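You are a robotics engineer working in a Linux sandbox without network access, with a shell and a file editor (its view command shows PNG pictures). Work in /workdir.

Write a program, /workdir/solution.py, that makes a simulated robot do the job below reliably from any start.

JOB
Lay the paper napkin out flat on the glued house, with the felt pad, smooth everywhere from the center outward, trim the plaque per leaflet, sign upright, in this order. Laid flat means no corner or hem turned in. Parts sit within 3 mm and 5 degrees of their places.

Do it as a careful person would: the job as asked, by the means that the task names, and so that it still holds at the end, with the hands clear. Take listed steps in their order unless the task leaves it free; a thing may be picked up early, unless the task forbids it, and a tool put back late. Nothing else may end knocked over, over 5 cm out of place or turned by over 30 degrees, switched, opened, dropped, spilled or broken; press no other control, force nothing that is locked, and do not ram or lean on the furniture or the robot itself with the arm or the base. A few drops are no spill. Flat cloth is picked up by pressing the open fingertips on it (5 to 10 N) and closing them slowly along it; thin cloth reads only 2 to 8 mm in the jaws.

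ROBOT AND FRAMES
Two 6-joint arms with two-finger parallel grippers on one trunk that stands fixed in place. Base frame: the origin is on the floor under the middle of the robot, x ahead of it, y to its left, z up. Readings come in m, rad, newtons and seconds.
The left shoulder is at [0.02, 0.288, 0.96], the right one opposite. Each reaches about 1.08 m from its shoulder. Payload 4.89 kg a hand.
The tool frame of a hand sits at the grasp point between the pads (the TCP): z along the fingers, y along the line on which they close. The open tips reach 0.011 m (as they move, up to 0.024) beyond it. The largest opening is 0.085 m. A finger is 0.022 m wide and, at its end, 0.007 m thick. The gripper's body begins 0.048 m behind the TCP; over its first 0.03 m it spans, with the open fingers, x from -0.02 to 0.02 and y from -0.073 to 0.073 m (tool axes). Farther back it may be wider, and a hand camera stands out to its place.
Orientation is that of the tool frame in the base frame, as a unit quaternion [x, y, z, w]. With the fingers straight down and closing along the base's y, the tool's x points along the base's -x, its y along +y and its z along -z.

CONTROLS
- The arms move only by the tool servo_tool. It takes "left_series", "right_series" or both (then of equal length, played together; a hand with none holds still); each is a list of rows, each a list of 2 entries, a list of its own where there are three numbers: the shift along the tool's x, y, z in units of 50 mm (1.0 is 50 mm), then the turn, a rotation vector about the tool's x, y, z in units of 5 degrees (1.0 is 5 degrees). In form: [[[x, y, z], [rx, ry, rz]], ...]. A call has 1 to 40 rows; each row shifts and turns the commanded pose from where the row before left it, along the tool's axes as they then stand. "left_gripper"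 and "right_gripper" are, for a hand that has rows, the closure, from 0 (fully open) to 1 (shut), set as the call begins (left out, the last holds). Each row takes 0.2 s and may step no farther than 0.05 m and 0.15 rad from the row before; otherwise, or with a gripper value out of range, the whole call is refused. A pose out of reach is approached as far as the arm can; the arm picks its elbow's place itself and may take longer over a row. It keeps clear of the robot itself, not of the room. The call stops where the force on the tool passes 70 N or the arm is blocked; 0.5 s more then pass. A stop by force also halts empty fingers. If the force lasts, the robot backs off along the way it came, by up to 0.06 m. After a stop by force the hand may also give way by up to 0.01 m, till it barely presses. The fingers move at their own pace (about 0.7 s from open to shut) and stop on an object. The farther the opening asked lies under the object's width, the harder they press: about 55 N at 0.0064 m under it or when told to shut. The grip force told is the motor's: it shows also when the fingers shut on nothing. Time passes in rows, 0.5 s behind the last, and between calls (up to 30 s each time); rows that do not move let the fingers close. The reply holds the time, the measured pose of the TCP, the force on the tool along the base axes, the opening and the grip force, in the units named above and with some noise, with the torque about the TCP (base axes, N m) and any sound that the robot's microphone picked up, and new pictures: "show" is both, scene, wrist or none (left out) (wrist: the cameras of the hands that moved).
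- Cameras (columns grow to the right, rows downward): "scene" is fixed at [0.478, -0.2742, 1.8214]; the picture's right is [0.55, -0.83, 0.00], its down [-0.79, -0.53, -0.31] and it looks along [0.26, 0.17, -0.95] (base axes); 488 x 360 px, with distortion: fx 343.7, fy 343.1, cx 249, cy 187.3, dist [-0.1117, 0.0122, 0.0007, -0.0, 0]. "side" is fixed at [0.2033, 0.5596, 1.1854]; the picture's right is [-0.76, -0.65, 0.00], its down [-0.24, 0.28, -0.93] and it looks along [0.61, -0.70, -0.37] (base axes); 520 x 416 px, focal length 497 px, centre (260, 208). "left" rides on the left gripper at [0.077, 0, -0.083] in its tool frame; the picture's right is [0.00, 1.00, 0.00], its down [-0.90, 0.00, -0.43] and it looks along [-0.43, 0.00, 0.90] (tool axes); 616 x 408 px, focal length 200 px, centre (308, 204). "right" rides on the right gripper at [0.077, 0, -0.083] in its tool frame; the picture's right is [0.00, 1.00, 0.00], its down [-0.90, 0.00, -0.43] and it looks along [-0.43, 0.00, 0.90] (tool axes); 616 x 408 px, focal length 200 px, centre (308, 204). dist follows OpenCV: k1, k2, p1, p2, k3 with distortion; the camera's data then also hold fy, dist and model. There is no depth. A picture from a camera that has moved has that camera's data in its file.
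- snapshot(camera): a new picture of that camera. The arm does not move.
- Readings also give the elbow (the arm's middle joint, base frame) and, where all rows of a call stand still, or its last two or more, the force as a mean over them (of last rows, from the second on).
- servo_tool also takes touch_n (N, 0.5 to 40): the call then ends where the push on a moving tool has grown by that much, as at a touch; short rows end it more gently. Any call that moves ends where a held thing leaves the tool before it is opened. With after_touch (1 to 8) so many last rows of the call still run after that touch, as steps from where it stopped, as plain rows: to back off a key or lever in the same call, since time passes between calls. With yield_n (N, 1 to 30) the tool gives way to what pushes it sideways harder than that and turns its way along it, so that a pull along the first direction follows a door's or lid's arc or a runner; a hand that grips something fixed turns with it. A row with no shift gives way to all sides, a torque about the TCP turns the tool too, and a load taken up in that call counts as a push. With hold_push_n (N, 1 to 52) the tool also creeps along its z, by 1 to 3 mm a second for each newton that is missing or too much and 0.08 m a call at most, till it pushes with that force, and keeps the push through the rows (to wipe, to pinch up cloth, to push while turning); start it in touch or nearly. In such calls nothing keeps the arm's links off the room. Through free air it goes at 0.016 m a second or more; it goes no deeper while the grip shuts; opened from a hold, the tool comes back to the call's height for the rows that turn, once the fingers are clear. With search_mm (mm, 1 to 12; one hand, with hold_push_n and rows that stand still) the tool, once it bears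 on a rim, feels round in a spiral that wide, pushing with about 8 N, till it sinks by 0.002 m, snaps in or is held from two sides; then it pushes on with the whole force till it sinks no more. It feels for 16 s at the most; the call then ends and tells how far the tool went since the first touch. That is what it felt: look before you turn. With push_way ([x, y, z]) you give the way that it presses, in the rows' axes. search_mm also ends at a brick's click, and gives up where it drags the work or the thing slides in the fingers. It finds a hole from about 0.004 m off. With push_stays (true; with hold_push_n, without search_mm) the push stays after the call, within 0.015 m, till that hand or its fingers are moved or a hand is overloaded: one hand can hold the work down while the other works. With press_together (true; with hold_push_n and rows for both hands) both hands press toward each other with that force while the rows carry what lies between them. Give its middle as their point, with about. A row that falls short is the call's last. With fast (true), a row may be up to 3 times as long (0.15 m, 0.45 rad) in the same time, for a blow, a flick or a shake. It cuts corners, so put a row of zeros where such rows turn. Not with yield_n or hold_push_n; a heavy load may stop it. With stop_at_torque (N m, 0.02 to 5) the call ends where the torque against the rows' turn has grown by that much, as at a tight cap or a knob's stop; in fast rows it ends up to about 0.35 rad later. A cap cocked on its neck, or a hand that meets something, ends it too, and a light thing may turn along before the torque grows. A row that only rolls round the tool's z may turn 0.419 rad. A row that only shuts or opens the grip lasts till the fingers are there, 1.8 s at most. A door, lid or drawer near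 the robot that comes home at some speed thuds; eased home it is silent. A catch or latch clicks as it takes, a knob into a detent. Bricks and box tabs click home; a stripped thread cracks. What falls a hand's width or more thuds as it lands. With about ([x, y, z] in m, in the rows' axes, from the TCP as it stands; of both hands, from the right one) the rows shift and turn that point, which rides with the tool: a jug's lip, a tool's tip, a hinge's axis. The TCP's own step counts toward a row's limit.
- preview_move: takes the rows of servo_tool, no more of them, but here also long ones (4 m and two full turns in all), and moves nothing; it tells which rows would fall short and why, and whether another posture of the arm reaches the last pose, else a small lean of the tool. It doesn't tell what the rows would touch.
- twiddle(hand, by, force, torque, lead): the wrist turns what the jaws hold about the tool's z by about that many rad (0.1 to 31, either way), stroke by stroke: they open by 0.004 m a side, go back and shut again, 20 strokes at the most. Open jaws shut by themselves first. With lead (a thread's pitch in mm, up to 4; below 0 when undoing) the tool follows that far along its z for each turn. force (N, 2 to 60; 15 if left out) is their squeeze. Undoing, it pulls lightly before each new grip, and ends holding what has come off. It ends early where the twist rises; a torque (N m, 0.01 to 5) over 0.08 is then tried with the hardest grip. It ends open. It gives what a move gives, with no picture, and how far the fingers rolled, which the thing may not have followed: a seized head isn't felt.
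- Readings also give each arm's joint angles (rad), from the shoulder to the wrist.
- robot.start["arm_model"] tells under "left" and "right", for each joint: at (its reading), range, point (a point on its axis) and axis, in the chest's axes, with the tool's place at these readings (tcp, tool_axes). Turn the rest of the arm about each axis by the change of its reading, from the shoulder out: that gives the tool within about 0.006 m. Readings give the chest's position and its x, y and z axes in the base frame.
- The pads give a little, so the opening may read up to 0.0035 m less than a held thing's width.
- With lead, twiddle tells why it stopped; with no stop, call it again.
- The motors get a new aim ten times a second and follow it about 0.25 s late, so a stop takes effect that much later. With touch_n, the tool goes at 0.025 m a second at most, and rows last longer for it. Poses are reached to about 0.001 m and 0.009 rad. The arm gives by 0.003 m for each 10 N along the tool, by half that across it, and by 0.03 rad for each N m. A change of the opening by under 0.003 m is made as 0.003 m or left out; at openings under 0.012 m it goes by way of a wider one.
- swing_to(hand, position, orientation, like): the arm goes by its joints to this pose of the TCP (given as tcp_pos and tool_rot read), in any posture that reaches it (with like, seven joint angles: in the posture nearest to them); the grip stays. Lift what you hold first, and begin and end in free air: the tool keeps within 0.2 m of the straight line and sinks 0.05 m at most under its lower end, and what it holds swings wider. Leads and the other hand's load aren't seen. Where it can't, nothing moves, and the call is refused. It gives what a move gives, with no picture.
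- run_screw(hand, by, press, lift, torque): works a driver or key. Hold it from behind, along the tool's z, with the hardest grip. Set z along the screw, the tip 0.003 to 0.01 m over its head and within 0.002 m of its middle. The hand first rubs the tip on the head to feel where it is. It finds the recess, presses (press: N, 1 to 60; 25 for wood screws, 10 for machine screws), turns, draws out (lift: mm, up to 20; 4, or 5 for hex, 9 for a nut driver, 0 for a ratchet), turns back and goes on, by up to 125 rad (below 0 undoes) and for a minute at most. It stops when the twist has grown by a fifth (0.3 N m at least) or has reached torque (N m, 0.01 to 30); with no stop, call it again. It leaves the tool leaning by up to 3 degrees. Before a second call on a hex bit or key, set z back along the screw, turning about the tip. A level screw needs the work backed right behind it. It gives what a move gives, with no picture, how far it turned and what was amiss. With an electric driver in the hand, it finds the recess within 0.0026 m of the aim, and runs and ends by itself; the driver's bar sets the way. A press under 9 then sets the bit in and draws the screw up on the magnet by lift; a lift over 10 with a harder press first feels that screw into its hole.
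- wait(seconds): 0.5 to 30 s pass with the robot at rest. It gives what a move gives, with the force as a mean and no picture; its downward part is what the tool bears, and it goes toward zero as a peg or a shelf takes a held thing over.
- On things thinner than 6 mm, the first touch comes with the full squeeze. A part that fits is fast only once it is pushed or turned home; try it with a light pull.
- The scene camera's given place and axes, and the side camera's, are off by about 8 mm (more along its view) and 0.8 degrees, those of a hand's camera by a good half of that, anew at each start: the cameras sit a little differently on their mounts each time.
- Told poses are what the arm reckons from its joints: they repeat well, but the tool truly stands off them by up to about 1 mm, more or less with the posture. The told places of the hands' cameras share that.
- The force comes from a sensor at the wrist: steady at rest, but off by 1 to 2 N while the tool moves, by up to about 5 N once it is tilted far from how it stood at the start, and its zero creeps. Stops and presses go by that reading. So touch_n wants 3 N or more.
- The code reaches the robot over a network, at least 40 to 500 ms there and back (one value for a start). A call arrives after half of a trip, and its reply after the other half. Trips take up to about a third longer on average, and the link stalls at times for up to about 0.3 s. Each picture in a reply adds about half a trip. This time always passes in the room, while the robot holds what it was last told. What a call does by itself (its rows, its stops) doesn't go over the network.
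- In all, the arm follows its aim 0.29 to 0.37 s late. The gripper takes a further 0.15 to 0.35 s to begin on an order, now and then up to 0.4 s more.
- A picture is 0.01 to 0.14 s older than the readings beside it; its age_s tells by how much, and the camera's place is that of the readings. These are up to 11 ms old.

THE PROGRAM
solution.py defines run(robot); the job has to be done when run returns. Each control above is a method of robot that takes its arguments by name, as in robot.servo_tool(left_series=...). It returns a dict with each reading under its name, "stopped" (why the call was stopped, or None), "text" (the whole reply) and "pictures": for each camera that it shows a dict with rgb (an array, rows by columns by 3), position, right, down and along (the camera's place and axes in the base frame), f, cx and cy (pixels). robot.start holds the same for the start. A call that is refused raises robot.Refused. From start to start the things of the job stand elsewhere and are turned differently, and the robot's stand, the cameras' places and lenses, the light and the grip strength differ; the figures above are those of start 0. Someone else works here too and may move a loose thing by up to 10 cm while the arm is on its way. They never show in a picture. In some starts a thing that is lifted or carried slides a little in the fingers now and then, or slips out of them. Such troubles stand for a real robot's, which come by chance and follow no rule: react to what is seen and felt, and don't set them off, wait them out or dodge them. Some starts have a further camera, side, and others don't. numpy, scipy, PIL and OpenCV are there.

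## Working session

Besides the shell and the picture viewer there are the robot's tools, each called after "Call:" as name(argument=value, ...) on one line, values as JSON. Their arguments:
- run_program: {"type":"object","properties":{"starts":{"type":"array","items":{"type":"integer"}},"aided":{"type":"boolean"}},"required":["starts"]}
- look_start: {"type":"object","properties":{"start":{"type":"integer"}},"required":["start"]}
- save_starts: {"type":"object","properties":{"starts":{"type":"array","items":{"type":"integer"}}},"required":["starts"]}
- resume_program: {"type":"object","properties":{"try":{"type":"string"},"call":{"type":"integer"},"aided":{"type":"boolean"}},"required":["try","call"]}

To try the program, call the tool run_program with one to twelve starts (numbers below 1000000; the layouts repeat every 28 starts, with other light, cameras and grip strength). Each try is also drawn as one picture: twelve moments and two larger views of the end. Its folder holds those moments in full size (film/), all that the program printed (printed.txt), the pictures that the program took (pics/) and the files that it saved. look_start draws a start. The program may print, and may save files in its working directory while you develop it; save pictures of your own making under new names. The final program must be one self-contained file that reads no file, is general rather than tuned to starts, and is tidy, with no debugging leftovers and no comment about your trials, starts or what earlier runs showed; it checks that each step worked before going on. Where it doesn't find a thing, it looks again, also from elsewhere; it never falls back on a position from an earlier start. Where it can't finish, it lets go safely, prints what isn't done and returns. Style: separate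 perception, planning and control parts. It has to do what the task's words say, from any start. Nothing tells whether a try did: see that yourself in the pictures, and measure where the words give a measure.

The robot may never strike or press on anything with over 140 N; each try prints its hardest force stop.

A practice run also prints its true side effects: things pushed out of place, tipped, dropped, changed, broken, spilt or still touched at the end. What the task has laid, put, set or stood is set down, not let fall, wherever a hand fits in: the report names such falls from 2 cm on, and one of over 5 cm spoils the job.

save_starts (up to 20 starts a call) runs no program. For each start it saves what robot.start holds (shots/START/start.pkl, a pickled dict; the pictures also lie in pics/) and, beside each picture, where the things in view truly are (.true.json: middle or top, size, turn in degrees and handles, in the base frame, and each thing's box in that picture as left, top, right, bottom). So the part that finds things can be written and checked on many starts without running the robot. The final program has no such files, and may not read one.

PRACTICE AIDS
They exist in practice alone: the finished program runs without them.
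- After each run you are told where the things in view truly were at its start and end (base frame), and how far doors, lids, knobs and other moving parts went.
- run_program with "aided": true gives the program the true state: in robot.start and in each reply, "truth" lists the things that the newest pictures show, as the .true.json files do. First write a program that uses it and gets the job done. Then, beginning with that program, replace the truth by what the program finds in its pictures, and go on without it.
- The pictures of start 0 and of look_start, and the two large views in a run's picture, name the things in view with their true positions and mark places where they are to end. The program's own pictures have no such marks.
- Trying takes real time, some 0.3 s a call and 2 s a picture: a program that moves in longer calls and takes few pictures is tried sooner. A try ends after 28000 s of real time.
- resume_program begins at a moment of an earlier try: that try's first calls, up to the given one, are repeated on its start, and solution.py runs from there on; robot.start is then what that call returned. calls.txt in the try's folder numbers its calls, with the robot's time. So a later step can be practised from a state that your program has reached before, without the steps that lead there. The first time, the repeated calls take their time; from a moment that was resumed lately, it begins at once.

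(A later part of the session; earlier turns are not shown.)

```bash
cd /workdir; ls; wc -l src/*.py; ls runs | tail -15; cat dev/mk.sh; cat dev/final.sh
```

```text
dev
exp
final_1425.py
notes.txt
pics
runs
shots
solution.py
src
src_old_0255
src_old_0310
src_old_0700
src_old_0900
src_old_1000
src_old_1050
src_old_1320
start0
tools
v
   146 src/a_head.py
   190 src/b_kit.py
   582 src/c_see.py
    54 src/d_kin.py
   570 src/e_plan.py
   146 src/f_arm.py
   389 src/g_work.py
   268 src/h_paper.py
    94 src/i_trim.py
    17 src/j_run.py
  2456 total
087_start161
087_start177
087_start189
088_start119
088_start121
088_start122
088_start124
088_start125
088_start128
088_start129
088_start130
088_start131
088_start132
088_start133
088_start134
#!/bin/bash
# mk.sh [MAIN] : development build
cd /workdir && cat src/[a-y]_*.py $1 dev/debug.py > solution.py && python3 -c "import solution" && echo built
#!/bin/bash
# final.sh : the self-contained build without the notes
cd /workdir && cat src/[a-y]_*.py | grep -vE '^\s*note\(' > solution.py && python3 -c "import solution" && ! grep -nE 'note\(|truth|peek|brief\(' solution.py && echo final built: $(wc -l < solution.py) lines
```

```bash
cd /workdir; cat src/g_work.py
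```

```text
SWEEP = (("left", 0.62, 0.42, 8), ("right", 0.62, -0.12, 8), ("right", 0.76, -0.30, -8),
         ("right", 0.62, -0.48, 8), ("left", 0.76, 0.24, -8), ("left", 0.62, 0.06, 8))
ROUND_VIEWS = ((0.26, 0, 10), (0.20, -90, -5), (0.17, 0, 0), (0.20, 75, 15), (0.24, 170, -15))
AWKWARD = 3.5  # the cost of a grasp from which a stopover is thought of


class Hands:
    """Finds things on the table, takes them and puts them down."""

    def __init__(self, robot):
        link = Link(robot)
        self.arms = {side: Arm(link, side) for side in HANDS}
        self.bench = self.planner = None

    # ---- Getting about

    def travel(self, arm, goal, opening=None, speed=0.2):
        widest = max(arm.opening, opening or 0)
        for pose in self.planner.route(arm.side, arm.pose, goal, widest, arm.grasp):
            upward = level_distance(pose, arm.pose) < 3 * MM
            arm.move(pose, min(speed, 0.1) if upward else speed, None if upward else opening)
        if opening is not None and abs(arm.opening - opening) > 3 * MM:
            arm.set_opening(opening)

    def park(self, side):
        if distance(self.arms[side].pose, PARKED[side]) > 0.02:
            self.travel(self.arms[side], PARKED[side])

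    def alone(self, side):
        """The arm of a side, with the other one out of its way."""
        self.park(other_hand(side))
        return self.arms[side]

    # ---- Looking

    def sweep(self, attempt):
        """Views of the whole table from high above it, from other places at each attempt."""
        views = []
        for side, x, y, lean in SWEEP:
            position = np.array([x, y, 1.13]) + attempt * np.array([-0.02, 0.05 * (-1) ** attempt, 0])
            self.arms[side].move(camera_at(position, 0, lean), opening=FULL_OPENING)
            views.append(self.arms[side].look())
        return views

    def survey(self):
        """Finds the plaque, learns from it how the cameras sit, and then finds everything else."""
        views, plaque = [], None
        kinematics = {side: arm.kinematics for side, arm in self.arms.items()}
        for attempt in range(3):
            views += self.sweep(attempt)
            plaque = plaque or self.measure_plaque(views)
            found = find_things(views, plaque["left"]) if plaque else []
            if len(found) == len(LOOSE):
                known = [(BOARD, plaque["left"]), (HOUSE, plaque["left"]), *found]
                self.bench = Bench(plaque, [Thing(*item) for item in found],
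                                   *survey_clutter(views, known, plaque["left"]))
                self.planner = Planner(self.bench, kinematics)
                note([(t.shape.name[:4], truth_error(t.shape, t.pose)) for t in self.bench.loose])
                return
        raise Trouble(f"{'not all of the kit' if plaque else 'no plaque'} was found")

    def measure_plaque(self, views):
        """The plaque's pose as each hand measures it, or None."""
        own = {side: [view for view in views if view.eye is arm.eye] for side, arm in self.arms.items()}
        for side, arm in self.arms.items():
            arm.eye.wood, arm.eye.error = table_tint(own[side]), np.eye(4)
        for house in sightings(HOUSE, views, WORKTOP, count=2):
            fits = {side: self.calibrate(self.arms[side], house.pose, own[side]) for side in HANDS}
            if all(fit.support > FOUND for fit in fits.values()):
                return {side: fit.pose for side, fit in fits.items()}
        return None

    def calibrate(self, arm, plaque, far_views):
        """Looks at the plaque from all round, and fits both its pose and that of the camera."""
        views, arm.eye.error = [], np.eye(4)
        other = self.arms[other_hand(arm.side)]
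        if abs(other.pose[1, 3]) < 0.4:
            other.move(PARKED[other.side])
        for height, yaw, lean in ROUND_VIEWS:
            yaw *= -1 if arm.side == "left" else 1
            pose = viewpoint(arm.kinematics, plaque[:3, 3] + HOUSE_TOP * UP, height, yaw, lean)
            if pose is not None:
                arm.move(pose)
                views.append(arm.look())
        house, board = (HOUSE, np.eye(4)), (BOARD, np.eye(4))
        fit = fit_pose([house], plaque, views, searches=(16, 8, 4, 2), calibrate=True)
        fit = fit_pose([house, board], fit.pose, views + far_views, searches=(4, 2, 2), calibrate=True)
        note("calib", arm.side, "%.2f" % fit.support, truth_error(HOUSE, fit.pose))
        return fit

    def look_on(self, point, height, side=None, yaw=0.0, lean=0.0):
        """An arm and its view from above a point; the nearer arm unless one is asked for."""
        side = side or HANDS[int(point[1] < 0.04)]
        for side in (side, other_hand(side)):
            pose = viewpoint(self.arms[side].kinematics, point, height, yaw, lean)
            if pose is not None:
                arm = self.alone(side)
                self.travel(arm, pose, None if arm.grasp else FULL_OPENING)
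                return arm, arm.look()
        raise Trouble("a spot is out of sight")

    def locate(self, thing, side=None):
        """Measures from near by where a thing lies, and gives that view. If need be it is sought."""
        shape = thing.shape
        for attempt in range(5):
            expected = thing.pose
            view = self.look_on(expected[:3, 3], 0.20 + 0.02 * attempt, side)[1]
            fit = best_fit(find_again(shape, [view], Area.around(expected[:3, 3], 0.16, 2 * MM),
                                      self.bench.solids(but=thing), 1 if thing.upset else 0.7))
            doubt = thing.upset or fit.support < FOUND or tilt_of(fit.pose) > 1 or fit.pose[2, 3] > TABLE + MM
            if doubt and fit.support > 0.15 and shape is not NAPKIN:
                if self.study(thing, fit.pose):
                    return view
            elif fit.support > FOUND:
                pose = nearest_turned([fit.pose @ turn for turn in shape.turns], expected)
                thing.pose = read_marking(shape, pose, view)
                if distance(thing.pose, expected) < 40 * MM:
                    return view
                continue
            self.search(thing, attempt)
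            side = None
        raise Trouble(f"the {shape.name} was not found")

    def study(self, thing, guess):
        """Looks from three sides on a thing that may lie in any way; tells whether it was made out."""
        middle = transform(guess, thing.shape.corners.mean(0))
        views = [self.look_on(middle, 0.19, None, yaw, lean)[1] for yaw, lean in ((-70, 20), (70, 20), (0, 0))]
        fit = find_upset(thing.shape, views, Area.around(middle, 0.1, 2 * MM), self.bench.solids(but=thing))
        if fit.support < FOUND:
            return False
        thing.pose = fit.pose
        if tilt_of(fit.pose) < 45 and is_upside_down(thing.shape, fit.pose, views[-1]):
            thing.pose = fit.pose @ thing.shape.overturned
        elif tilt_of(fit.pose) < 45:
            thing.pose = read_marking(thing.shape, fit.pose, views[-1])
        return True

    def search(self, thing, attempt):
        """Looks all over the table for a thing that isn't where it was thought to be."""
        for side in HANDS:
            self.park(side)
        fit = best_fit(find_again(thing.shape, self.sweep(attempt % 3), WORKTOP, self.bench.solids()))
        if fit.support > 0.3:
            thing.pose = fit.pose

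    def still_there(self, arm, thing):
        """Whether the hand's camera shows the thing where it was. If so, it is measured anew."""
        view = arm.look()
        fit_from = partial(fit_pose, [(thing.shape, np.eye(4))], thing.pose, [view], searches=(10, 5, 2, 2))
        fit = fit_from()
        if fit.support < FOUND:
            fit = fit_from(blockers=self.bench.above(thing))
        note("there", thing.shape.name, "%.2f" % fit.support, brief(inverse(thing.pose) @ fit.pose), truth_error(thing.shape, fit.pose))
        if fit.support < FOUND or distance(fit.pose, thing.pose) > 6 * MM:
            return False
        thing.pose = read_marking(DISC, fit.pose, view) if thing.shape is DISC else fit.pose
        return True

    def follow_plaque(self, side=None, height=0.21, spot=(0, 0)):
        """Measures the plaque anew from above a spot of it, for it slides easily. Gives pose and view."""
        for higher in (0, 0.03, -0.02, 0.06):
            top = transform(self.bench.plaque["left"], (*spot, HOUSE_TOP))
            arm, view = self.look_on(top, height + higher, side)
            expected = self.bench.plaque[arm.side]
            fit = find_plaque(self.bench.assembly, expected, view, arm.load)
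            note("follow", arm.side, "%.2f" % fit.support, brief(inverse(expected) @ fit.pose), truth_error(HOUSE, fit.pose), napkin_truth())
            if fit.support > FOUND:
                self.bench.move_plaque(arm.side, fit.pose)
                if distance(fit.pose, expected) < 50 * MM:
                    return fit.pose, view
        raise Trouble("the plaque was lost from sight")

    def hover(self, arm, place_of):
        """Brings the thing in hand above the plaque, and measures both anew.

        `place_of` gives the hand's pose there from what is known of them.
        """
        for _ in range(3):
            self.travel(arm, raised(place_of(), HOVER), speed=0.12)
            view, plaque = arm.look(), self.bench.plaque[arm.side]
            self.check_hold(arm, view)
            fit = fit_pose(self.bench.assembly, plaque, [view], searches=(8, 4, 2, 2), blockers=arm.load)
            note("near", "%.2f" % fit.support, brief(inverse(plaque) @ fit.pose))
            if fit.support > 0.3 and distance(fit.pose, plaque) < 4 * MM:
                return
            if distance(self.follow_plaque(arm.side)[0], plaque) < 2 * MM:
                break
        self.travel(arm, raised(place_of(), HOVER), speed=0.12)
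        self.check_hold(arm)

    # ---- Taking and putting down

    def persist(self, step, *arguments):
        """Does a step, and takes it up again when a thing slips."""
        for _ in range(8):
            try:
                return step(*arguments)
            except Slipped as mishap:
                print(f"{mishap}; trying again")
                note("SLIP", mishap)
                self.mind_losses()
        raise Trouble("things keep slipping")

    def mind_losses(self):
        """Notes where a thing has fallen from a hand, and brings that hand clear of it."""
        for arm in self.arms.values():
            if arm.grasp and not arm.holds:
                thing, pose = arm.grasp.thing, arm.load[0][1]
                thing.pose = upright(*pose[:2, 3], self.bench.floor_at(pose[:3, 3]), yaw_of(pose))
                thing.upset = True
                self.let_go(arm, arm.grasp)

    def fetch(self, thing, aims):
        """The arm that has a thing in a grasp that suits one of the aims, after stopovers if need be."""
        for _ in range(9):
            for arm in self.arms.values():
                if arm.grasp and self.planner.best_aim(arm.grasp, aims)[0] < AWKWARD:
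                    return arm
                if arm.grasp:
                    self.put_aside(arm, aims)
            grasp = self.planner.transfer(thing, aims)[1]
            self.locate(thing, grasp and grasp.side)
            if thing.misses > 1:
                self.drag_free(thing)
            elif thing.toppled:
                self.stand_up(thing, aims)
            else:
                cost, direct = self.planner.transfer(thing, aims)
                stopovers = self.planner.stopovers(thing, aims) if cost > AWKWARD else []
                grasp = self.planner.transfer(thing, stopovers, limit=cost - 2.5)[1] or direct
                note("fetch", thing.shape.name, grasp and (grasp.side, grasp.grip, "lean %.0f cost %.1f" % (np.degrees(np.arcsin(-grasp.tool[2, 0])), cost)), "" if grasp is direct else "via")
                if not grasp:
                    self.drag_free(thing)
                elif self.take(grasp) and grasp is direct:
                    return self.arms[grasp.side]
        raise Trouble(f"the {thing.shape.name} could not be taken")

    def take(self, grasp):
        """Takes a thing and lifts it a little. False if it has moved or wasn't caught."""
        arm, thing, blocked = self.alone(grasp.side), grasp.thing, False
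        above = max(thing.shape.height, np.ptp(thing.shape.corners @ grasp.up)) + (12 - grasp.grip.tips) * MM
        self.travel(arm, grasp.over(thing.pose, above), grasp.opening, 0.15)
        if self.still_there(arm, thing):
            arm.move(grasp.over(thing.pose, above - 6 * MM), 0.03)
            arm.feel_to(thing.pose @ grasp.tool, 6, 0.025)
            blocked = distance(arm.pose, thing.pose @ grasp.tool) > 4 * MM
            if not blocked and self.still_there(arm, thing) and self.grip(arm, grasp):
                thing.origin, thing.misses = thing.pose if thing.origin is None else thing.origin, 0
                arm.rise(15 * MM, 0.05)
                self.check_hold(arm)
                return True
        self.let_go(arm, grasp)
        if blocked:
            note("BLOCKED", thing.shape.name)
            thing.misses += 1
            for other in self.bench.loose:
                if other is not thing and level_distance(other.pose, thing.pose) < 0.15:
                    self.locate(other)
        return False

    def drag_free(self, thing):
        """Slides a thing that the fingers don't get round, with their tips on top of it."""
        side, poses, opening = self.planner.drag(thing)
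        note("DRAG", thing.shape.name, side, (poses[1] - poses[0])[:3, 3] / MM)
        self.slide(self.alone(side), poses, opening, 4)
        thing.pose, thing.misses, thing.upset = shifted(thing.pose, (poses[1] - poses[0])[:3, 3]), 0, True

    def stand_up(self, thing, aims):
        """Lifts a toppled thing and passes it to the other hand, which sets it down upright."""
        plan = self.planner.handover(thing, self.planner.liftings(thing))
        if not plan:
            self.drag_free(thing)
        elif self.take(plan[0]):
            first = plan[0]
            giver, taker = self.arms[first.side], self.arms[other_hand(first.side)]
            self.meet(*plan)
            if is_upside_down(*giver.load[0], taker.look(), giver.pose):
                taker.move(backed(taker.pose, STANDOFF))
                self.park(taker.side)
                first.turn_over()
                plan = self.planner.handover(thing, [(0, first)])
                if plan:
                    self.meet(*plan)
            self.put_aside(self.pass_on(giver, taker, plan[1]) if plan else giver, aims)

    def meet(self, first, second, pose):
        """Brings the thing to where it is passed, and the other hand before it."""
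        note("pass", first.side, first.grip.x, second.grip.x, pose[:3, 3] / MM)
        giver, taker = self.arms[first.side], self.arms[second.side]
        self.travel(giver, pose @ first.tool, speed=0.1)
        self.travel(taker, backed(pose @ second.tool, STANDOFF), second.opening, 0.15)
        taker.move(backed(giver.load[0][1] @ second.tool, 40 * MM), 0.05)

    def pass_on(self, giver, taker, grasp):
        """Gives the arm that has the thing afterwards; the other one is brought clear."""
        goal = giver.load[0][1] @ grasp.tool
        if not taker.feel_to(goal, 6, 0.025):
            taker.set_opening(0)
        taker.grasp = grasp
        note("passed", taker.opening, feel(taker, goal), giver.opening)
        keeper, spare = (taker, giver) if taker.holds else (giver, taker)
        width, spare.grasp = spare.grasp.width, None
        spare.set_opening(width + RELEASE)
        spare.move(backed(spare.pose, STANDOFF), 0.05)
        self.park(spare.side)
        return keeper

    def grip(self, arm, grasp):
        """Shuts the fingers. In a light grasp they then have to come to rest on the pad's rim."""
        if not grasp.light:
            arm.set_opening(0)
        elif arm.close_gently(grasp.width):
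            grasp.width = arm.opening
            arm.press(3, 1.6)
        else:
            return False
        note("grip", arm.opening, arm.squeeze, feel(arm, grasp.thing.pose @ grasp.tool))
        grasp.tool = inverse(grasp.thing.pose) @ arm.pose
        arm.grasp = grasp
        return arm.holds and (arm.holds_lightly or not grasp.light)

    def check_hold(self, arm, view=None):
        """Measures how the thing sits in the fingers, from a new view unless one is given."""
        view, grasp = view or arm.look(), arm.grasp
        alike = [(shape, pose) for shape, pose in self.bench.solids(arm.side, but=grasp.thing)
                 if shape is grasp.thing.shape]
        fit = fit_held(grasp.thing.shape, view.tool @ inverse(grasp.tool), view, alike)
        note("  true", truth_error(grasp.thing.shape, fit.pose))
        if fit.support > FOUND:
            grasp.tool = inverse(fit.pose) @ view.tool

    def let_go(self, arm, grasp):
        arm.grasp = None
        arm.set_opening(min(grasp.opening, max(arm.opening, grasp.width) + RELEASE))
        arm.rise(HOVER)

    def set_down(self, arm, aims):
        """Sets the thing in hand on the table, at the aim that suits its grasp best."""
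        grasp = arm.grasp
        cost, aim = self.planner.best_aim(grasp, aims)
        if cost == np.inf:
            raise Trouble(f"there is nowhere to put the {grasp.thing.shape.name}")
        self.travel(arm, raised(aim.pose @ grasp.tool, 15 * MM), speed=0.12)
        self.check_hold(arm)
        arm.move(raised(aim.pose @ grasp.tool, 6 * MM), 0.04)
        arm.feel_to(raised(aim.pose @ grasp.tool, -10 * MM), 4)
        grasp.thing.pose, grasp.thing.upset = aim.pose, tilt_of(aim.pose) > 1
        self.let_go(arm, grasp)

    def put_aside(self, arm, aims=()):
        """Sets the thing in hand on the table, where it can be taken again for one of the aims."""
        self.set_down(arm, self.planner.places_aside(arm.grasp, aims))

    def slide(self, arm, poses, opening, force):
        """Moves a thing under two fingertips that go through some poses."""
        self.lay_fingers(arm, poses[0], opening, force)
        for pose in poses[1:]:
            goal = raised(pose, arm.pose[2, 3] - pose[2, 3])
            arm.press_along(force, arm.rows_to(goal, 0.005, turn=0.05) + [STILL])
            note("slide", feel(arm, pose))
        arm.rise(HOVER, 0.05)

    def lay_fingers(self, arm, pose, opening, force, **options):
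        """Presses the spread fingertips on a thing. The sensor's zero shifts with the hand's tilt."""
        self.travel(arm, raised(pose, HOVER), opening, 0.15)
        arm.move(raised(pose, 7 * MM), 0.05, within=1 * MM)
        arm.play([STILL] * 3)
        zero = arm.reading("ft_force")[2]
        if not arm.feel_to(raised(pose, -10 * MM), 3):
            raise Trouble("the fingertips meet nothing")
        arm.press(max(force + zero, 1), 1.0, **options)
        note("fingers %.1f" % zero, feel(arm, pose))

    def withdraw(self):
        """Lowers whatever is still held till it rests, lets it go, and brings both hands clear."""
        for arm in self.arms.values() if self.planner else ():
            grasp = arm.grasp
            with suppress(Trouble):
                if grasp and grasp.thing.shape is not NAPKIN:
                    self.put_aside(arm)
            with suppress(Trouble):
                if arm.grasp:
                    arm.grasp = None
                    arm.feel_to(raised(arm.pose, TABLE - arm.pose[2, 3]), 4, 0.025)
                    self.let_go(arm, grasp)
            with suppress(Trouble):
                self.park(arm.side)
```

```bash
cd /workdir; cat src/e_plan.py
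```

```text
@dataclass(eq=False)
class Thing:
    """A loose thing, where it was last seen, and where it was first picked up."""
    shape: Shape
    pose: np.ndarray
    origin: np.ndarray = None
    upset: bool = False  # it has fallen, and may lie in any way
    misses: int = 0      # how often the fingers have been stopped on their way down beside it

    @property
    def rest(self):
        """The one of its shape's rests that it lies nearest to."""
        return max(self.shape.rests, key=lambda rest: rest[2, :3] @ self.pose[2, :3])

    @property
    def toppled(self):
        return tilt_of(self.rest) > 45

    @property
    def bottom(self):
        return transform(self.pose, self.shape.corners)[:, 2].min()

    @property
    def among_pegs(self):
        return abs(self.bottom - TABLE - BOARD_TOP) < 10 * MM

    @contextmanager
    def supposed(self, pose):
        """Plans as if it had another pose."""
        true_pose, self.pose = self.pose, pose
        yield
        self.pose = true_pose


@dataclass
class Bench:
    """What is known to be on the table."""
    plaque: dict          # its pose, as each hand has measured it
    loose: list
    clutter: np.ndarray   # points on top of other things
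    inland: np.ndarray    # points of the table well away from its edges and from those things
    fitted: list = field(default_factory=list)  # the places that are filled
    drawn: np.ndarray = field(default_factory=lambda: np.zeros(2))  # how far the plaque has gone

    @property
    def assembly(self):
        """The plaque and what has been put on it, as (shape, place on the plaque)."""
        return [(BOARD, np.eye(4)), (HOUSE, np.eye(4)), *((place.shape, place.pose) for place in self.fitted)]

    def move_plaque(self, side, pose):
        """Takes over a hand's new measurement of the plaque for both hands."""
        self.drawn = self.drawn + (pose - self.plaque[side])[:2, 3]
        motion = pose @ inverse(self.plaque[side])
        self.plaque = {hand: motion @ old for hand, old in self.plaque.items()}

    def things(self, shape):
        return [thing for thing in self.loose if thing.shape is shape]

    def solids(self, side="left", but=None):
        """The plaque's pieces and then the loose things, as (shape, pose)."""
        return ([(shape, self.plaque[side] @ place) for shape, place in self.assembly]
                + [(thing.shape, thing.pose) for thing in self.loose if thing is not but])

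    def above(self, thing):
        """The solids that reach higher than a thing's bottom, and so may hide some of it."""
        return [(shape, pose) for shape, pose in self.solids(but=thing)
                if transform(pose, shape.corners)[:, 2].max() > thing.bottom + 5 * MM]

    def tops(self, side="left", but=None):
        return np.vstack([shape.upper_side(pose) for shape, pose in self.solids(side, but)])

    def floor_at(self, point):
        """The height of the table, the board or the house, whichever is uppermost at a point."""
        spot = transform(inverse(self.plaque["left"]), [point])[:, :2]
        return TABLE + max(shape.height * (outline_distance(shape.outline, spot)[0] < 0)
                           for shape in (BOARD, HOUSE))


LEANS = (0, -8, 8, -16, 16, -24, 24, -32, -40)
HOVER = 40 * MM
RELEASE = 7 * MM    # by which the fingers open to let go
PASSING = 120 * MM  # the height at which a thing goes from hand to hand
STANDOFF = 90 * MM  # from which a hand comes to it there
MAX_DRAW = 43 * MM  # the plaque is moved no farther than this
SWIVEL = 50 * MM  # the opening of the fingers that turn the napkin on the table
GATHER = 19 * MM  # the width of napkin that a pinch gathers
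TWIST = 9.5       # by which the napkin turns as it is gathered
UNTWIST = 6       # and by which it turns back if it is let go without being held
HANG = 160 * MM   # the height at which it hangs free
DRAG = polygon((-114, 120), (-114, 105), (-29, 18), (-4, 8))  # the pinch's way: along, above
PARKED = {"left": pose_of((0.48, 0.50, 1.10), hand_down(0)),
          "right": pose_of((0.48, -0.44, 1.10), hand_down(0))}


def gaps(boxes, pose, points, within=30 * MM):
    """How far the points that are near lie outside boxes given in the axes of a pose."""
    local = transform(inverse(pose), points)
    low, high = boxes[:, 0].min(0) - within, boxes[:, 1].max(0) + within
    local = local[((local > low) & (local < high)).all(1)]
    outside = np.maximum(boxes[:, None, 0] - local, local - boxes[:, None, 1])
    apart = np.linalg.norm(np.maximum(outside, 0), axis=2) + np.minimum(outside.max(2), 0)
    return np.append(apart.min(0), within)


def on_fingertips(spot, yaw, lean, opening):
    """The pose of a hand whose fingertips stand on a spot, on their lower edge if it leans."""
    axes = hand_down(yaw, lean)
    return pose_of(spot - axes @ [11 * MM * np.sign(lean), 0, tip_reach(opening)], axes)


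def camera_at(position, yaw, lean):
    """The pose of a hand that puts its camera in a position."""
    axes = hand_down(yaw, lean)
    return pose_of(np.array(position) - axes @ CAMERA, axes)


def viewpoint(arm, target, height, yaw=0.0, lean=0.0):
    """A pose in an arm's reach, leaning about as asked, from which its camera looks on a point."""
    for change in sorted(range(-40, 45, 5), key=abs):
        ahead = turned(np.radians(yaw) * UP)[:, 0] * np.tan(np.radians(lean + change + 8))
        pose = camera_at(target + height * (UP - ahead), yaw, lean + change)
        if arm.reaches(pose):
            return pose
    return None


@dataclass(eq=False)
class Grasp:
    """A hand's hold on a thing."""
    side: str
    thing: Thing
    grip: Grip
    tool: np.ndarray   # the tool's pose in the thing's axes
    width: float       # of the fingers as they hold it
    opening: float     # and as they come and go
    cost: float = 0.0
    up: np.ndarray = field(default_factory=UP.copy)  # in the thing's axes
    light: bool = False  # the pad is held loosely and borne on at its rim, so that the felt lies flat

    def over(self, pose, height):
        """The pose of the hand on its way down to the thing in a pose."""
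        return pose @ pose_of(height * self.up) @ self.tool

    def turn_over(self):
        """Takes note that the thing's top and bottom were mistaken for each other."""
        turn = self.thing.shape.overturned
        self.tool, self.up = turn @ self.tool, turn[:3, :3] @ self.up


@dataclass
class Aim:
    """Somewhere to bring a thing."""
    pose: np.ndarray
    hands: tuple = HANDS
    cost: float = 0.0
    light: bool = False  # whether it takes a light grasp


def aims_at(shape, pose, **options):
    return [Aim(pose @ turn, **options) for turn in shape.turns]


def grasps_of(thing, side, rest=np.eye(4)):
    """The ways in which a hand may take a thing in a rest. Upright ones that see well cost least."""
    shape, lowest = thing.shape, (PEG_HEIGHT / MM + 1.5) * thing.among_pegs
    if abs(tilt_of(rest) - 90) > 45:
        flips, frames = (0, 180) if shape.symmetry % 2 else (0,), [rest @ turn for turn in shape.turns]
        ways = list(itertools.product(GRIPS[shape], flips, LEANS, frames))
        if shape is PAD and tilt_of(rest) < 45 and not lowest:
            ways += [(RIM_GRIP, 0, 0, frame) for frame in frames]
    else:
        length = np.ptp(transform(rest, shape.corners)[:, 0]) / MM
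        grips = [Grip(share * length, shape.base / MM / 2, 0, shape.height / MM, 3)
                 for share in (-0.3, -0.15, 0, 0.15, 0.3)]
        ways = itertools.product(grips, (0, 180), LEANS, [inverse(rest)])
    for grip, flip, lean, frame in ways:
        width = grip.width * MM
        tool = on_fingertips(max(grip.tips, lowest) * MM * UP, grip.yaw + flip, lean, width)
        middle = transform(tool, (tip_reach(width) - 8 * MM) * UP)
        tool = frame @ shifted(tool, (np.array([grip.x, grip.y, 0]) * MM - middle) * (1 - UP))
        spot = abs(transform(inverse(tool), shape.sides))
        if ((spot[:, 0] < 13 * MM) & (spot[:, 1] > width / 2 + 2.5 * MM)).any():
            continue
        cost = grip.cost + (lean / 20) ** 2 + (lean > 0) * lean / 25 + abs(lean) / 40
        for play, extra in ((20 * MM, 0.0), (11 * MM, 0.5)):
            yield Grasp(side, thing, grip, tool, width, min(width + play, 84 * MM), cost + extra,
                        frame[:3, 2], light=grip is RIM_GRIP)


@lru_cache(maxsize=None)
def hand_skin(opening):
    return np.vstack([box_points(box, 9 * MM) for box in hand_boxes(opening)])


def hands_apart(first, second):
    """Whether two hands on one thing keep clear of each other, also as they come and go."""
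    if distance(backed(first.tool, 0.1), backed(second.tool, 0.1)) < 0.14:
        return False
    boxes, skin = hand_boxes(second.opening), hand_skin(first.width + RELEASE)
    return all(gaps(boxes, inverse(backed(first.tool, a)) @ backed(second.tool, b), skin, 6 * MM).min() > 5 * MM
               for a, b in ((0, 0), (0, 20 * MM), (20 * MM, 0), (0, 45 * MM), (45 * MM, 0)))


class Planner:
    """Chooses grasps, stopovers and routes that are in reach and keep the hands clear."""

    def __init__(self, bench, kinematics):
        self.bench, self.kinematics = bench, kinematics

    def strain(self, grasp, pose, tops):
        """The cost of holding the thing in a pose and of coming down to it; a tight way costs much."""
        arm, boxes, tool = self.kinematics[grasp.side], hand_boxes(grasp.opening), pose @ grasp.tool
        if not arm.reaches(raised(tool, HOVER), 1 * MM):
            return np.inf
        if (level_distance(tool, PARKED[other_hand(grasp.side)]) < 0.22
                or transform(tool, hand_skin(grasp.opening))[:, 2].min() < TABLE - 3 * MM):
            return np.inf
        tips = transform(tool, np.array([[-11 * MM, 0, 0], [11 * MM, 0, 0]]) + tip_reach(grasp.width) * UP)
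        tops = tops[tops[:, 2] > tips[:, 2].min() - 1.5 * MM]
        crowding = 0.0
        for height in (0, 12 * MM, 25 * MM):
            known, other = (gaps(boxes, grasp.over(pose, height), points)
                            for points in (tops, self.bench.clutter))
            if known.min() < -1 * MM:
                return np.inf
            crowding = max(crowding, (ramp(known, 8 * MM, 0) ** 2).sum() / 12 + 8 * (known.min() < 1.5 * MM)
                           + (ramp(other, 12 * MM, 0) ** 2).sum() / 4)
        stretched = not grasp.light and arm.spare_reach(raised(tool, HOVER)) < 9 * MM
        return crowding + 8 * stretched + np.interp(abs(arm.roll(tool)), [0, 150, 170], [0, 0.1, 1.1])

    def best_aim(self, grasp, aims, tops=None):
        """The cost and the aim that suit a grasp best."""
        tops = self.bench.tops(grasp.side, grasp.thing) if tops is None else tops
        options = [(aim.cost + self.strain(grasp, aim.pose, tops), aim) for aim in aims
                   if grasp.side in aim.hands and (grasp.light or not aim.light)]
        return min(options, key=lambda option: option[0], default=(np.inf, None))

    def transfer(self, thing, aims, limit=np.inf):
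        """The cost of the cheapest way to an aim in one grasp, and that grasp if there is one."""
        best = (limit, None)
        for side in HANDS if aims else ():
            tops = self.bench.tops(side, thing)
            for grasp in sorted(grasps_of(thing, side), key=lambda grasp: grasp.cost):
                if grasp.cost >= best[0]:
                    break
                cost = grasp.cost + self.strain(grasp, thing.pose, tops)
                if cost < best[0]:
                    cost += self.best_aim(grasp, aims, tops)[0]
                if cost < best[0]:
                    best = (cost, grasp)
        return best

    def free_spots(self, thing, count=3):
        """Roomy spots on the table that are near to both arms."""
        spots = self.bench.inland[::7]
        taken = cKDTree(np.vstack([self.bench.tops(but=thing), self.bench.clutter])[:, :2])
        room = taken.query(spots)[0] - thing.shape.radius
        remoteness = np.max([np.linalg.norm(spots - arm.shoulder[:2], axis=1)
                             for arm in self.kinematics.values()], axis=0)
        costs = (3 * ramp(room, 35 * MM, 0) + 9 * (room < 8 * MM) + np.where(room < 3 * MM, np.inf, 0)
                 + 10 * np.maximum(remoteness - 0.85, 0))
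        for _ in range(count):
            if costs.min() < np.inf:
                spot = spots[costs.argmin()]
                yield spot
                costs[np.linalg.norm(spots - spot, axis=1) < 0.08] = np.inf

    def resting_places(self, thing, count=3, rest=np.eye(4)):
        """Aims on free parts of the table, turned in every way."""
        return [Aim(upright(*spot, TABLE, yaw) @ rest)
                for spot in self.free_spots(thing, count) for yaw in range(0, 360, 45)]

    def stopovers(self, thing, aims, places=None):
        """Those places on the table from which the thing can be brought on to one of the aims."""
        found = []
        for place in self.resting_places(thing) if places is None else places:
            with thing.supposed(place.pose):
                cost, grasp = self.transfer(thing, aims, limit=12.0)
            if grasp:
                found.append(replace(place, cost=cost))
        return found

    def places_aside(self, grasp, aims):
        """Places on the table for a thing in hand: stopovers if there are any, else wherever it can lie."""
        thing, tops = grasp.thing, self.bench.tops(grasp.side, grasp.thing)
        rest = max(thing.shape.rests, key=lambda rest: rest[2, :3] @ grasp.up)
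        for count in (3, 12):
            places = [place for place in self.resting_places(thing, count, rest)
                      if self.strain(grasp, place.pose, tops) < 8]
            stopovers = self.stopovers(thing, aims, places) if tilt_of(rest) < 45 else places
            if stopovers:
                return stopovers
        return self.resting_places(thing, 12, rest)

    def liftings(self, thing):
        """All grasps that can take a thing as it lies, each after its cost."""
        tops = {side: self.bench.tops(side, thing) for side in HANDS}
        options = [(grasp.cost + self.strain(grasp, thing.pose, tops[side]), grasp)
                   for side in HANDS for grasp in grasps_of(thing, side, thing.rest)]
        return [option for option in options if option[0] < np.inf]

    def handover(self, thing, liftings):
        """For a toppled thing: one of the liftings, the other hand's grasp and its pose as it is passed."""
        seconds = {side: list(grasps_of(thing, other_hand(side)))[::2] for side in HANDS}
        pairs = [(cost + second.cost, first, second) for cost, first in liftings
                 for second in seconds[first.side]
                 if not second.light and first.tool[:3, 2] @ second.tool[:3, 2] > -0.7]
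        spots = [*self.free_spots(thing), *((0.72, y) for y in (0.2, -0.2, 0))]
        for _, first, second in sorted(pairs, key=lambda pair: pair[0])[:3000]:
            for spot in spots if hands_apart(first, second) else ():
< truncated lines 312-318 >
...None."""
        left, right = (grasp.tool for grasp in sorted((first, second), key=lambda grasp: grasp.side))
        across, up = unit(right[:3, 2] - left[:3, 2]), -unit(right[:3, 2] + left[:3, 2])
        axes = np.array([np.cross(across, up), across, up])
        pose = pose_of(np.append(spot, TABLE + PASSING) - axes @ (left + right)[:3, 3] / 2, axes)
        points = np.vstack([self.bench.tops(but=first.thing), self.bench.clutter])
        for grasp, length in itertools.product((first, second), (0, STANDOFF)):
            tool = backed(pose @ grasp.tool, length)
            if (not self.kinematics[grasp.side].reaches(tool)
                    or gaps(hand_boxes(grasp.opening), tool, points).min() < 10 * MM):
                return None
        return pose

    def drag(self, thing):
        """A hand, its poses and its opening that slide a hemmed-in thing along its length to more room."""
        low, high = np.percentile(transform(thing.rest, thing.shape.corners), (0, 100), axis=0)
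        size = high - low
        body = thing.pose @ inverse(thing.rest) @ pose_of(low + size / 2)
        along, top = body[:3, size[:2].argmax()] * (1 - UP), transform(body, size / 2 * UP)
        others = np.vstack([self.bench.tops(but=thing), self.bench.clutter])
        others = at_height(others[others[:, 2] > top[2] - size[2] + 4 * MM, :2], body[2, 3])
        core, opening, options = np.array([[3 * MM - size / 2, size / 2 - 3 * MM]]), size.max() / 3, []
        for way in (along, -along):
            effort = 0.0
            for shift in np.arange(1, 11)[:, None] * 15 * MM * way:
                effort += 0.3 + 8 * (gaps(core, shifted(body, shift), others).min() < 0)
                if effort > 20 or np.linalg.norm(self.bench.inland - (top + shift)[:2], axis=1).min() > 35 * MM:
                    break
                with thing.supposed(shifted(thing.pose, shift)):
                    options.append((effort + min([99, *(cost for cost, _ in self.liftings(thing))]), shift))
        for _, shift in sorted(options, key=lambda option: option[0]):
            for side, yaw in itertools.product(HANDS, (90, -90)):
                poses = [on_fingertips(spot, heading(along) + yaw, 0, opening) for spot in (top, top + shift)]
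                if all(self.kinematics[side].reaches(raised(pose, HOVER), 1 * MM) for pose in poses):
                    return side, poses, opening
        raise Trouble(f"there is no way to take the {thing.shape.name}")

    def route(self, side, start, goal, opening, grasp=None):
        """Poses that lead up, across and down, no higher than is needed to keep clear."""
        arm = self.kinematics[side]
        points = np.vstack([self.bench.tops(side, grasp and grasp.thing), self.bench.clutter])
        bodies = [(hand_boxes(opening), np.eye(4))]
        if grasp:
            corners = grasp.thing.shape.corners
            load = np.array([[corners.min(0) * (1 - UP), corners.max(0) + 0.1 * UP]])
            bodies.append((load, inverse(grasp.tool)))
        count = int(distance(start, goal) / 0.012 + abs(arm.roll(goal) - arm.roll(start)) / 8) + 2
        best = (-np.inf, [goal])
        for height in min(start[2, 3], goal[2, 3]) + np.arange(0, 0.2, 0.015):
            up, over = (raised(end, max(height - end[2, 3], 0)) for end in (start, goal))
            if min(arm.spare_reach(up), arm.spare_reach(over)) < -4 * MM:
                break
            gap = min(gaps(boxes, arm.between(up, over, share) @ place, points).min()
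                      for share in np.linspace(0, 1, count) for boxes, place in bodies)
            if gap > best[0] + 1 * MM:
                best = (gap, [up, over, goal])
            if gap > 12 * MM:
                break
        return best[1]

    def way_in(self, place):
        """A pose on the plaque just beside a place that keeps a part off its neighbours as it comes down."""
        rims = np.vstack([transform(pose, other.top) for other, pose in self.bench.assembly[1:]])
        rims = transform(inverse(place.pose), rims)[:, :2]
        rims = rims[outline_distance(place.shape.outline, rims) < 12 * MM]

        def room(shift):
            apart = outline_distance(place.shape.outline, rims - shift @ place.pose[:2, :2])
            return np.append(apart, 7 * MM).min() - 0.2 * np.linalg.norm(shift)
        return upright(*max(Area.around(np.zeros(2), 4 * MM, 2 * MM).spots, key=room)) @ place.pose

    def pressing(self, side, place, hand):
        """The pose of a hand, turned about as it is, whose shut fingertips stand on a part between its pegs."""
        pose = self.bench.plaque[side] @ place.pose
        spot = transform(pose, (0, 15 * MM * (place.shape is CHIMNEY), place.shape.height))
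        for lean in range(0, 30, 2):
            axes = leaning(spot - self.kinematics[side].shoulder, lean) @ hand[:3, :3]
            tip = np.array([-11 * MM * np.clip(20 * axes[2, 0], -1, 1), 0, tip_reach(0)])
            tool = pose_of(spot - axes @ tip, axes)
            if self.kinematics[side].reaches(raised(tool, 15 * MM), 4 * MM):
                break
        return tool

    def plaque_shift(self):
        """The least shift of the plaque that lets upright hands smooth all of the house, or None."""
        plan = Smoothing(self.bench, self.kinematics)
        shifts = Area((-0.06, -0.06), (0, 0.06), 2 * MM).spots
        lengths, spare = np.linalg.norm(shifts, axis=1), np.inf
        for side, arm in self.kinematics.items():
            for spot in (plan.CENTRE, *plan.rim(side)):
                out = (plan.pad_at(side, spot)[:3, 3] - arm.shoulder)[:2]
                nearer = np.linalg.norm(out) - np.linalg.norm(out + shifts, axis=1)
                spare = np.minimum(spare, plan.spare_reach(side, spot) + nearer)
        others = np.vstack([self.bench.clutter, *(transform(thing.pose, thing.shape.top)
                                                  for thing in self.bench.loose)])
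        rim = transform(self.bench.plaque["left"], along_outline(BOARD.outline, 3 * MM) @ np.eye(2, 3))
        room = cKDTree(others[:, :2]).query(rim[:, :2] + shifts[:, None], distance_upper_bound=0.03)[0].min(1)
        stay = lengths.argmin()
        costs = lengths + 20 * np.maximum(6 * MM - spare, 0) + 0.4 * np.maximum(22 * MM - room, 0)
        barred = ((room < min(9 * MM, room[stay]))
                  | (np.linalg.norm(shifts + self.bench.drawn, axis=1) > MAX_DRAW))
        best = np.where(barred, np.inf, costs).argmin()
        if spare[stay] > 1 * MM or barred[best] or spare[best] < spare[stay] + 3 * MM:
            return None
        return np.append(shifts[best], 0)

    def pull(self, shift):
        """A hand, and its pose where its shut fingers meet the far side of the house for a shift."""
        away, boxes = -unit(shift), hand_boxes(0)
        for lean, side in itertools.product(range(0, 44, 4), HANDS):
            plaque = self.bench.plaque[side]
            house = transform(plaque, HOUSE.top)
            pose = on_fingertips(plaque[:3, 3] + (BOARD_TOP + PEG_HEIGHT + 3 * MM) * UP,
                                 heading(away), lean, 0)
            while gaps(boxes, pose, house).min() < 0:
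                pose = shifted(pose, away * MM)
            if self.kinematics[side].reaches(shifted(pose, 12 * MM * away + HOVER * UP), 4 * MM):
                return side, pose
        raise Trouble("the plaque is out of reach")

    def swivel(self, napkin):
        """A hand, and its poses that slide the napkin to where there is room and turn it as the house is."""
        for _, way in sorted(self.turning_ways(napkin), key=lambda option: option[0]):
            for side, yaw in itertools.product(HANDS, (90, -90, 0, 180)):
                arm = self.kinematics[side]
                poses = [pose @ on_fingertips(np.zeros(3), yaw, 0, SWIVEL) for pose in way]
                if (all(arm.reaches(raised(pose, HOVER)) for pose in poses)
                        and abs(np.diff([arm.roll(pose) for pose in poses])).max() < 100):
                    note("swivel", side, yaw, [(pose - way[0])[:2, 3] / MM for pose in way[1:3]], "cost %.0f" % (_ / MM))
                    return side, poses
        raise Trouble("the napkin is out of reach")

    def turning_ways(self, napkin):
        """Ways for the napkin's centre, two slides and a turn each, with their costs."""
        start = napkin.pose @ upright(*Smoothing.CENTRE)
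        turn = yaw_of(inverse(start) @ self.bench.plaque["left"])
        rim = at_height(along_outline(GABLE, 12 * MM) - Smoothing.CENTRE, 0)
        others = cKDTree(np.vstack([self.bench.tops(but=napkin), self.bench.clutter])[:, :2])
        inland = cKDTree(self.bench.inland)

        def brushing(steps):
            points = np.vstack([transform(start @ upright(x, y, 0, yaw), rim) for x, y, yaw in steps])[:, :2]
            room = np.minimum(others.query(points, distance_upper_bound=0.02)[0], 0.06 - inland.query(points)[0])
            return 0.02 * (ramp(room, 11 * MM, 0) ** 2).sum()

        for x, y in Area.around(np.zeros(2), 132 * MM, 12 * MM).spots:
            end = np.array([x, y, 0])
            slides = [(np.linalg.norm([via, end - via], axis=1).sum()
                       + brushing([*np.linspace(0, via, 7)[1:], *np.linspace(via, end, 7)[1:]]), via)
                      for via in (end * (1, 0, 0), end * (0, 1, 0), end / 2)]
            cost, via = min(slides, key=lambda slide: slide[0])
            for angle in (turn, turn - 360 * np.sign(turn)):
                steps = np.linspace(end, (x, y, angle), 25)
                yield (cost + brushing(steps) + 0.4 * MM * abs(angle),
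                       [start @ upright(x, y, 0, yaw) for x, y, yaw in ((0, 0, 0), via, *steps[::6])])

    def pinch(self, napkin):
        """The grasp for the napkin, and the poses of the hand that draw it onto the house."""
        tips, options, plan = tip_reach(GATHER) * UP, [], Smoothing(self.bench, self.kinematics)
        for side, skew, lean in itertools.product(HANDS, (0, -8, 8, 180), range(-24, 25, 2)):
            tool = upright(0, PINCH.y * MM) @ pose_of(tips, hand_down(PINCH.yaw + skew))
            single = plan.beyond_ridge(other_hand(side))
            axes = hand_down(PINCH.yaw + skew - TWIST + UNTWIST * single, lean)
            hand = pose_of(11 * MM * abs(axes[2, 0]) * UP - axes @ tips, axes)
            way = [self.bench.plaque[side] @ upright(3.5 * MM, (PINCH.y - 2) * MM + y, HOUSE_TOP + z) @ hand
                   for y, z in DRAG]
            arm = self.kinematics[side]
            if (arm.reaches(napkin.pose @ tool, 6 * MM) and arm.reaches(way[-1], 6 * MM)
                    and arm.reaches(way[0], -np.inf)):
                cost = abs(lean) + (side == "right") + 20 * bool(skew) + 30 * single
                options.append((Grasp(side, napkin, PINCH, tool, PINCH.width * MM, GATHER, cost), way))
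        if not options:
            raise Trouble("the napkin or the house is out of reach")
        grasp, way = min(options, key=lambda option: option[0].cost)
        lifted = raised(napkin.pose @ grasp.tool, TABLE + HANG - napkin.pose[2, 3])
        return grasp, [self.within_reach(grasp.side, pose, tips) for pose in (lifted, *way)]

    def within_reach(self, side, pose, pivot):
        """The pose, leaning away from the shoulder about a point of the tool as far as need be."""
        arm, pivot = self.kinematics[side], transform(pose, pivot)
        for lean in range(40):
            swing = leaning(pivot - arm.shoulder, lean)
            leant = pose_of(pivot - swing @ pivot, swing) @ pose
            if arm.spare_reach(leant) > 6 * MM:
                break
        return leant


class Smoothing:
    """Where the pad goes on the house. Each hand rubs the half on its side while the other holds."""
    CENTRE = np.array([0, -12]) * MM
    RIM = mirrored((43, -71), (43, 18), (0, 66))  # as far as the middle of the pad goes

    def __init__(self, bench, kinematics):
        self.bench, self.kinematics = bench, kinematics
        self.yaw = 90 * round(-yaw_of(bench.plaque["left"]) / 90)

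    def toward(self, side):
        """The direction on the house that points to the side of a hand."""
        return upright(yaw=self.yaw)[:2, 1] * (1 if side == "left" else -1)

    def beyond_ridge(self, side):
        """Whether the ridge of the house points to the side of a hand."""
        return self.toward(side)[1] > 0.5

    def pad_at(self, side, spot):
        return self.bench.plaque[side] @ upright(*spot, HOUSE_TOP + NAPKIN.height, self.yaw)

    def spare_reach(self, side, spot):
        tool = on_fingertips(RIM_GRIP.tips * MM * UP, RIM_GRIP.yaw, 0, RIM_GRIP.width * MM)
        return self.kinematics[side].spare_reach(self.pad_at(side, spot) @ tool)

    def dabs(self, side):
        """A hand's spots in rings round the centre that pat the napkin down, the innermost first.

        The left hand goes first and takes all that it reaches.
        """
        ends = along_outline(self.RIM, 50 * MM) - self.CENTRE
        spots = self.CENTRE + sorted([0 * ends[0], *0.5 * ends, *0.92 * ends], key=np.linalg.norm)
        return [self.in_reach(side, spot) for spot in spots
                if (side == "left") == (self.spare_reach("left", spot) > min(1 * MM, self.spare_reach("right", spot)))]

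    def rim(self, side):
        """A hand's share of the rim, the spots that lie straight away from the holder first."""
        outward, ends = self.toward(side), []
        for end in along_outline(self.RIM, 30 * MM):
            aside = (end - self.CENTRE) @ outward
            nearer = self.spare_reach(side, end) > self.spare_reach(other_hand(side), end)
            if aside > 10 * MM or (aside >= -10 * MM and nearer):
                ends.append(end + max(6 * MM - aside, 0) * outward)
        return sorted(ends, key=lambda end: -unit(end - self.CENTRE) @ outward)

    def strokes(self, side):
        """The ends of a hand's strokes from the centre."""
        return [self.in_reach(side, end) for end in self.rim(side)]

    def in_reach(self, side, spot):
        """The spot, or the first on the way from it to the centre that a hand reaches."""
        way = np.linspace(spot, self.CENTRE, 60)
        return next((spot for spot in way if self.spare_reach(side, spot) > 1 * MM), self.CENTRE)

    def aims(self, side):
        return aims_at(PAD, self.pad_at(side, self.CENTRE), hands=(side,), light=True)

    def holding(self, side, centre):
        """The pose and the opening of a hand that lies low on its side, its fingertips on the napkin.

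        They stand well inside the napkin's border, as told by where its centre lies.
        """
        outward = self.toward(side)
        along, opening = ((0, -14 * MM), 68 * MM) if abs(outward[0]) > 0.5 else ((0, 0), 44 * MM)
        spot = np.append(centre + along + 38 * MM * outward, HOUSE_TOP)
        return self.bench.plaque[side] @ on_fingertips(spot, heading(outward), -62, opening), opening
```

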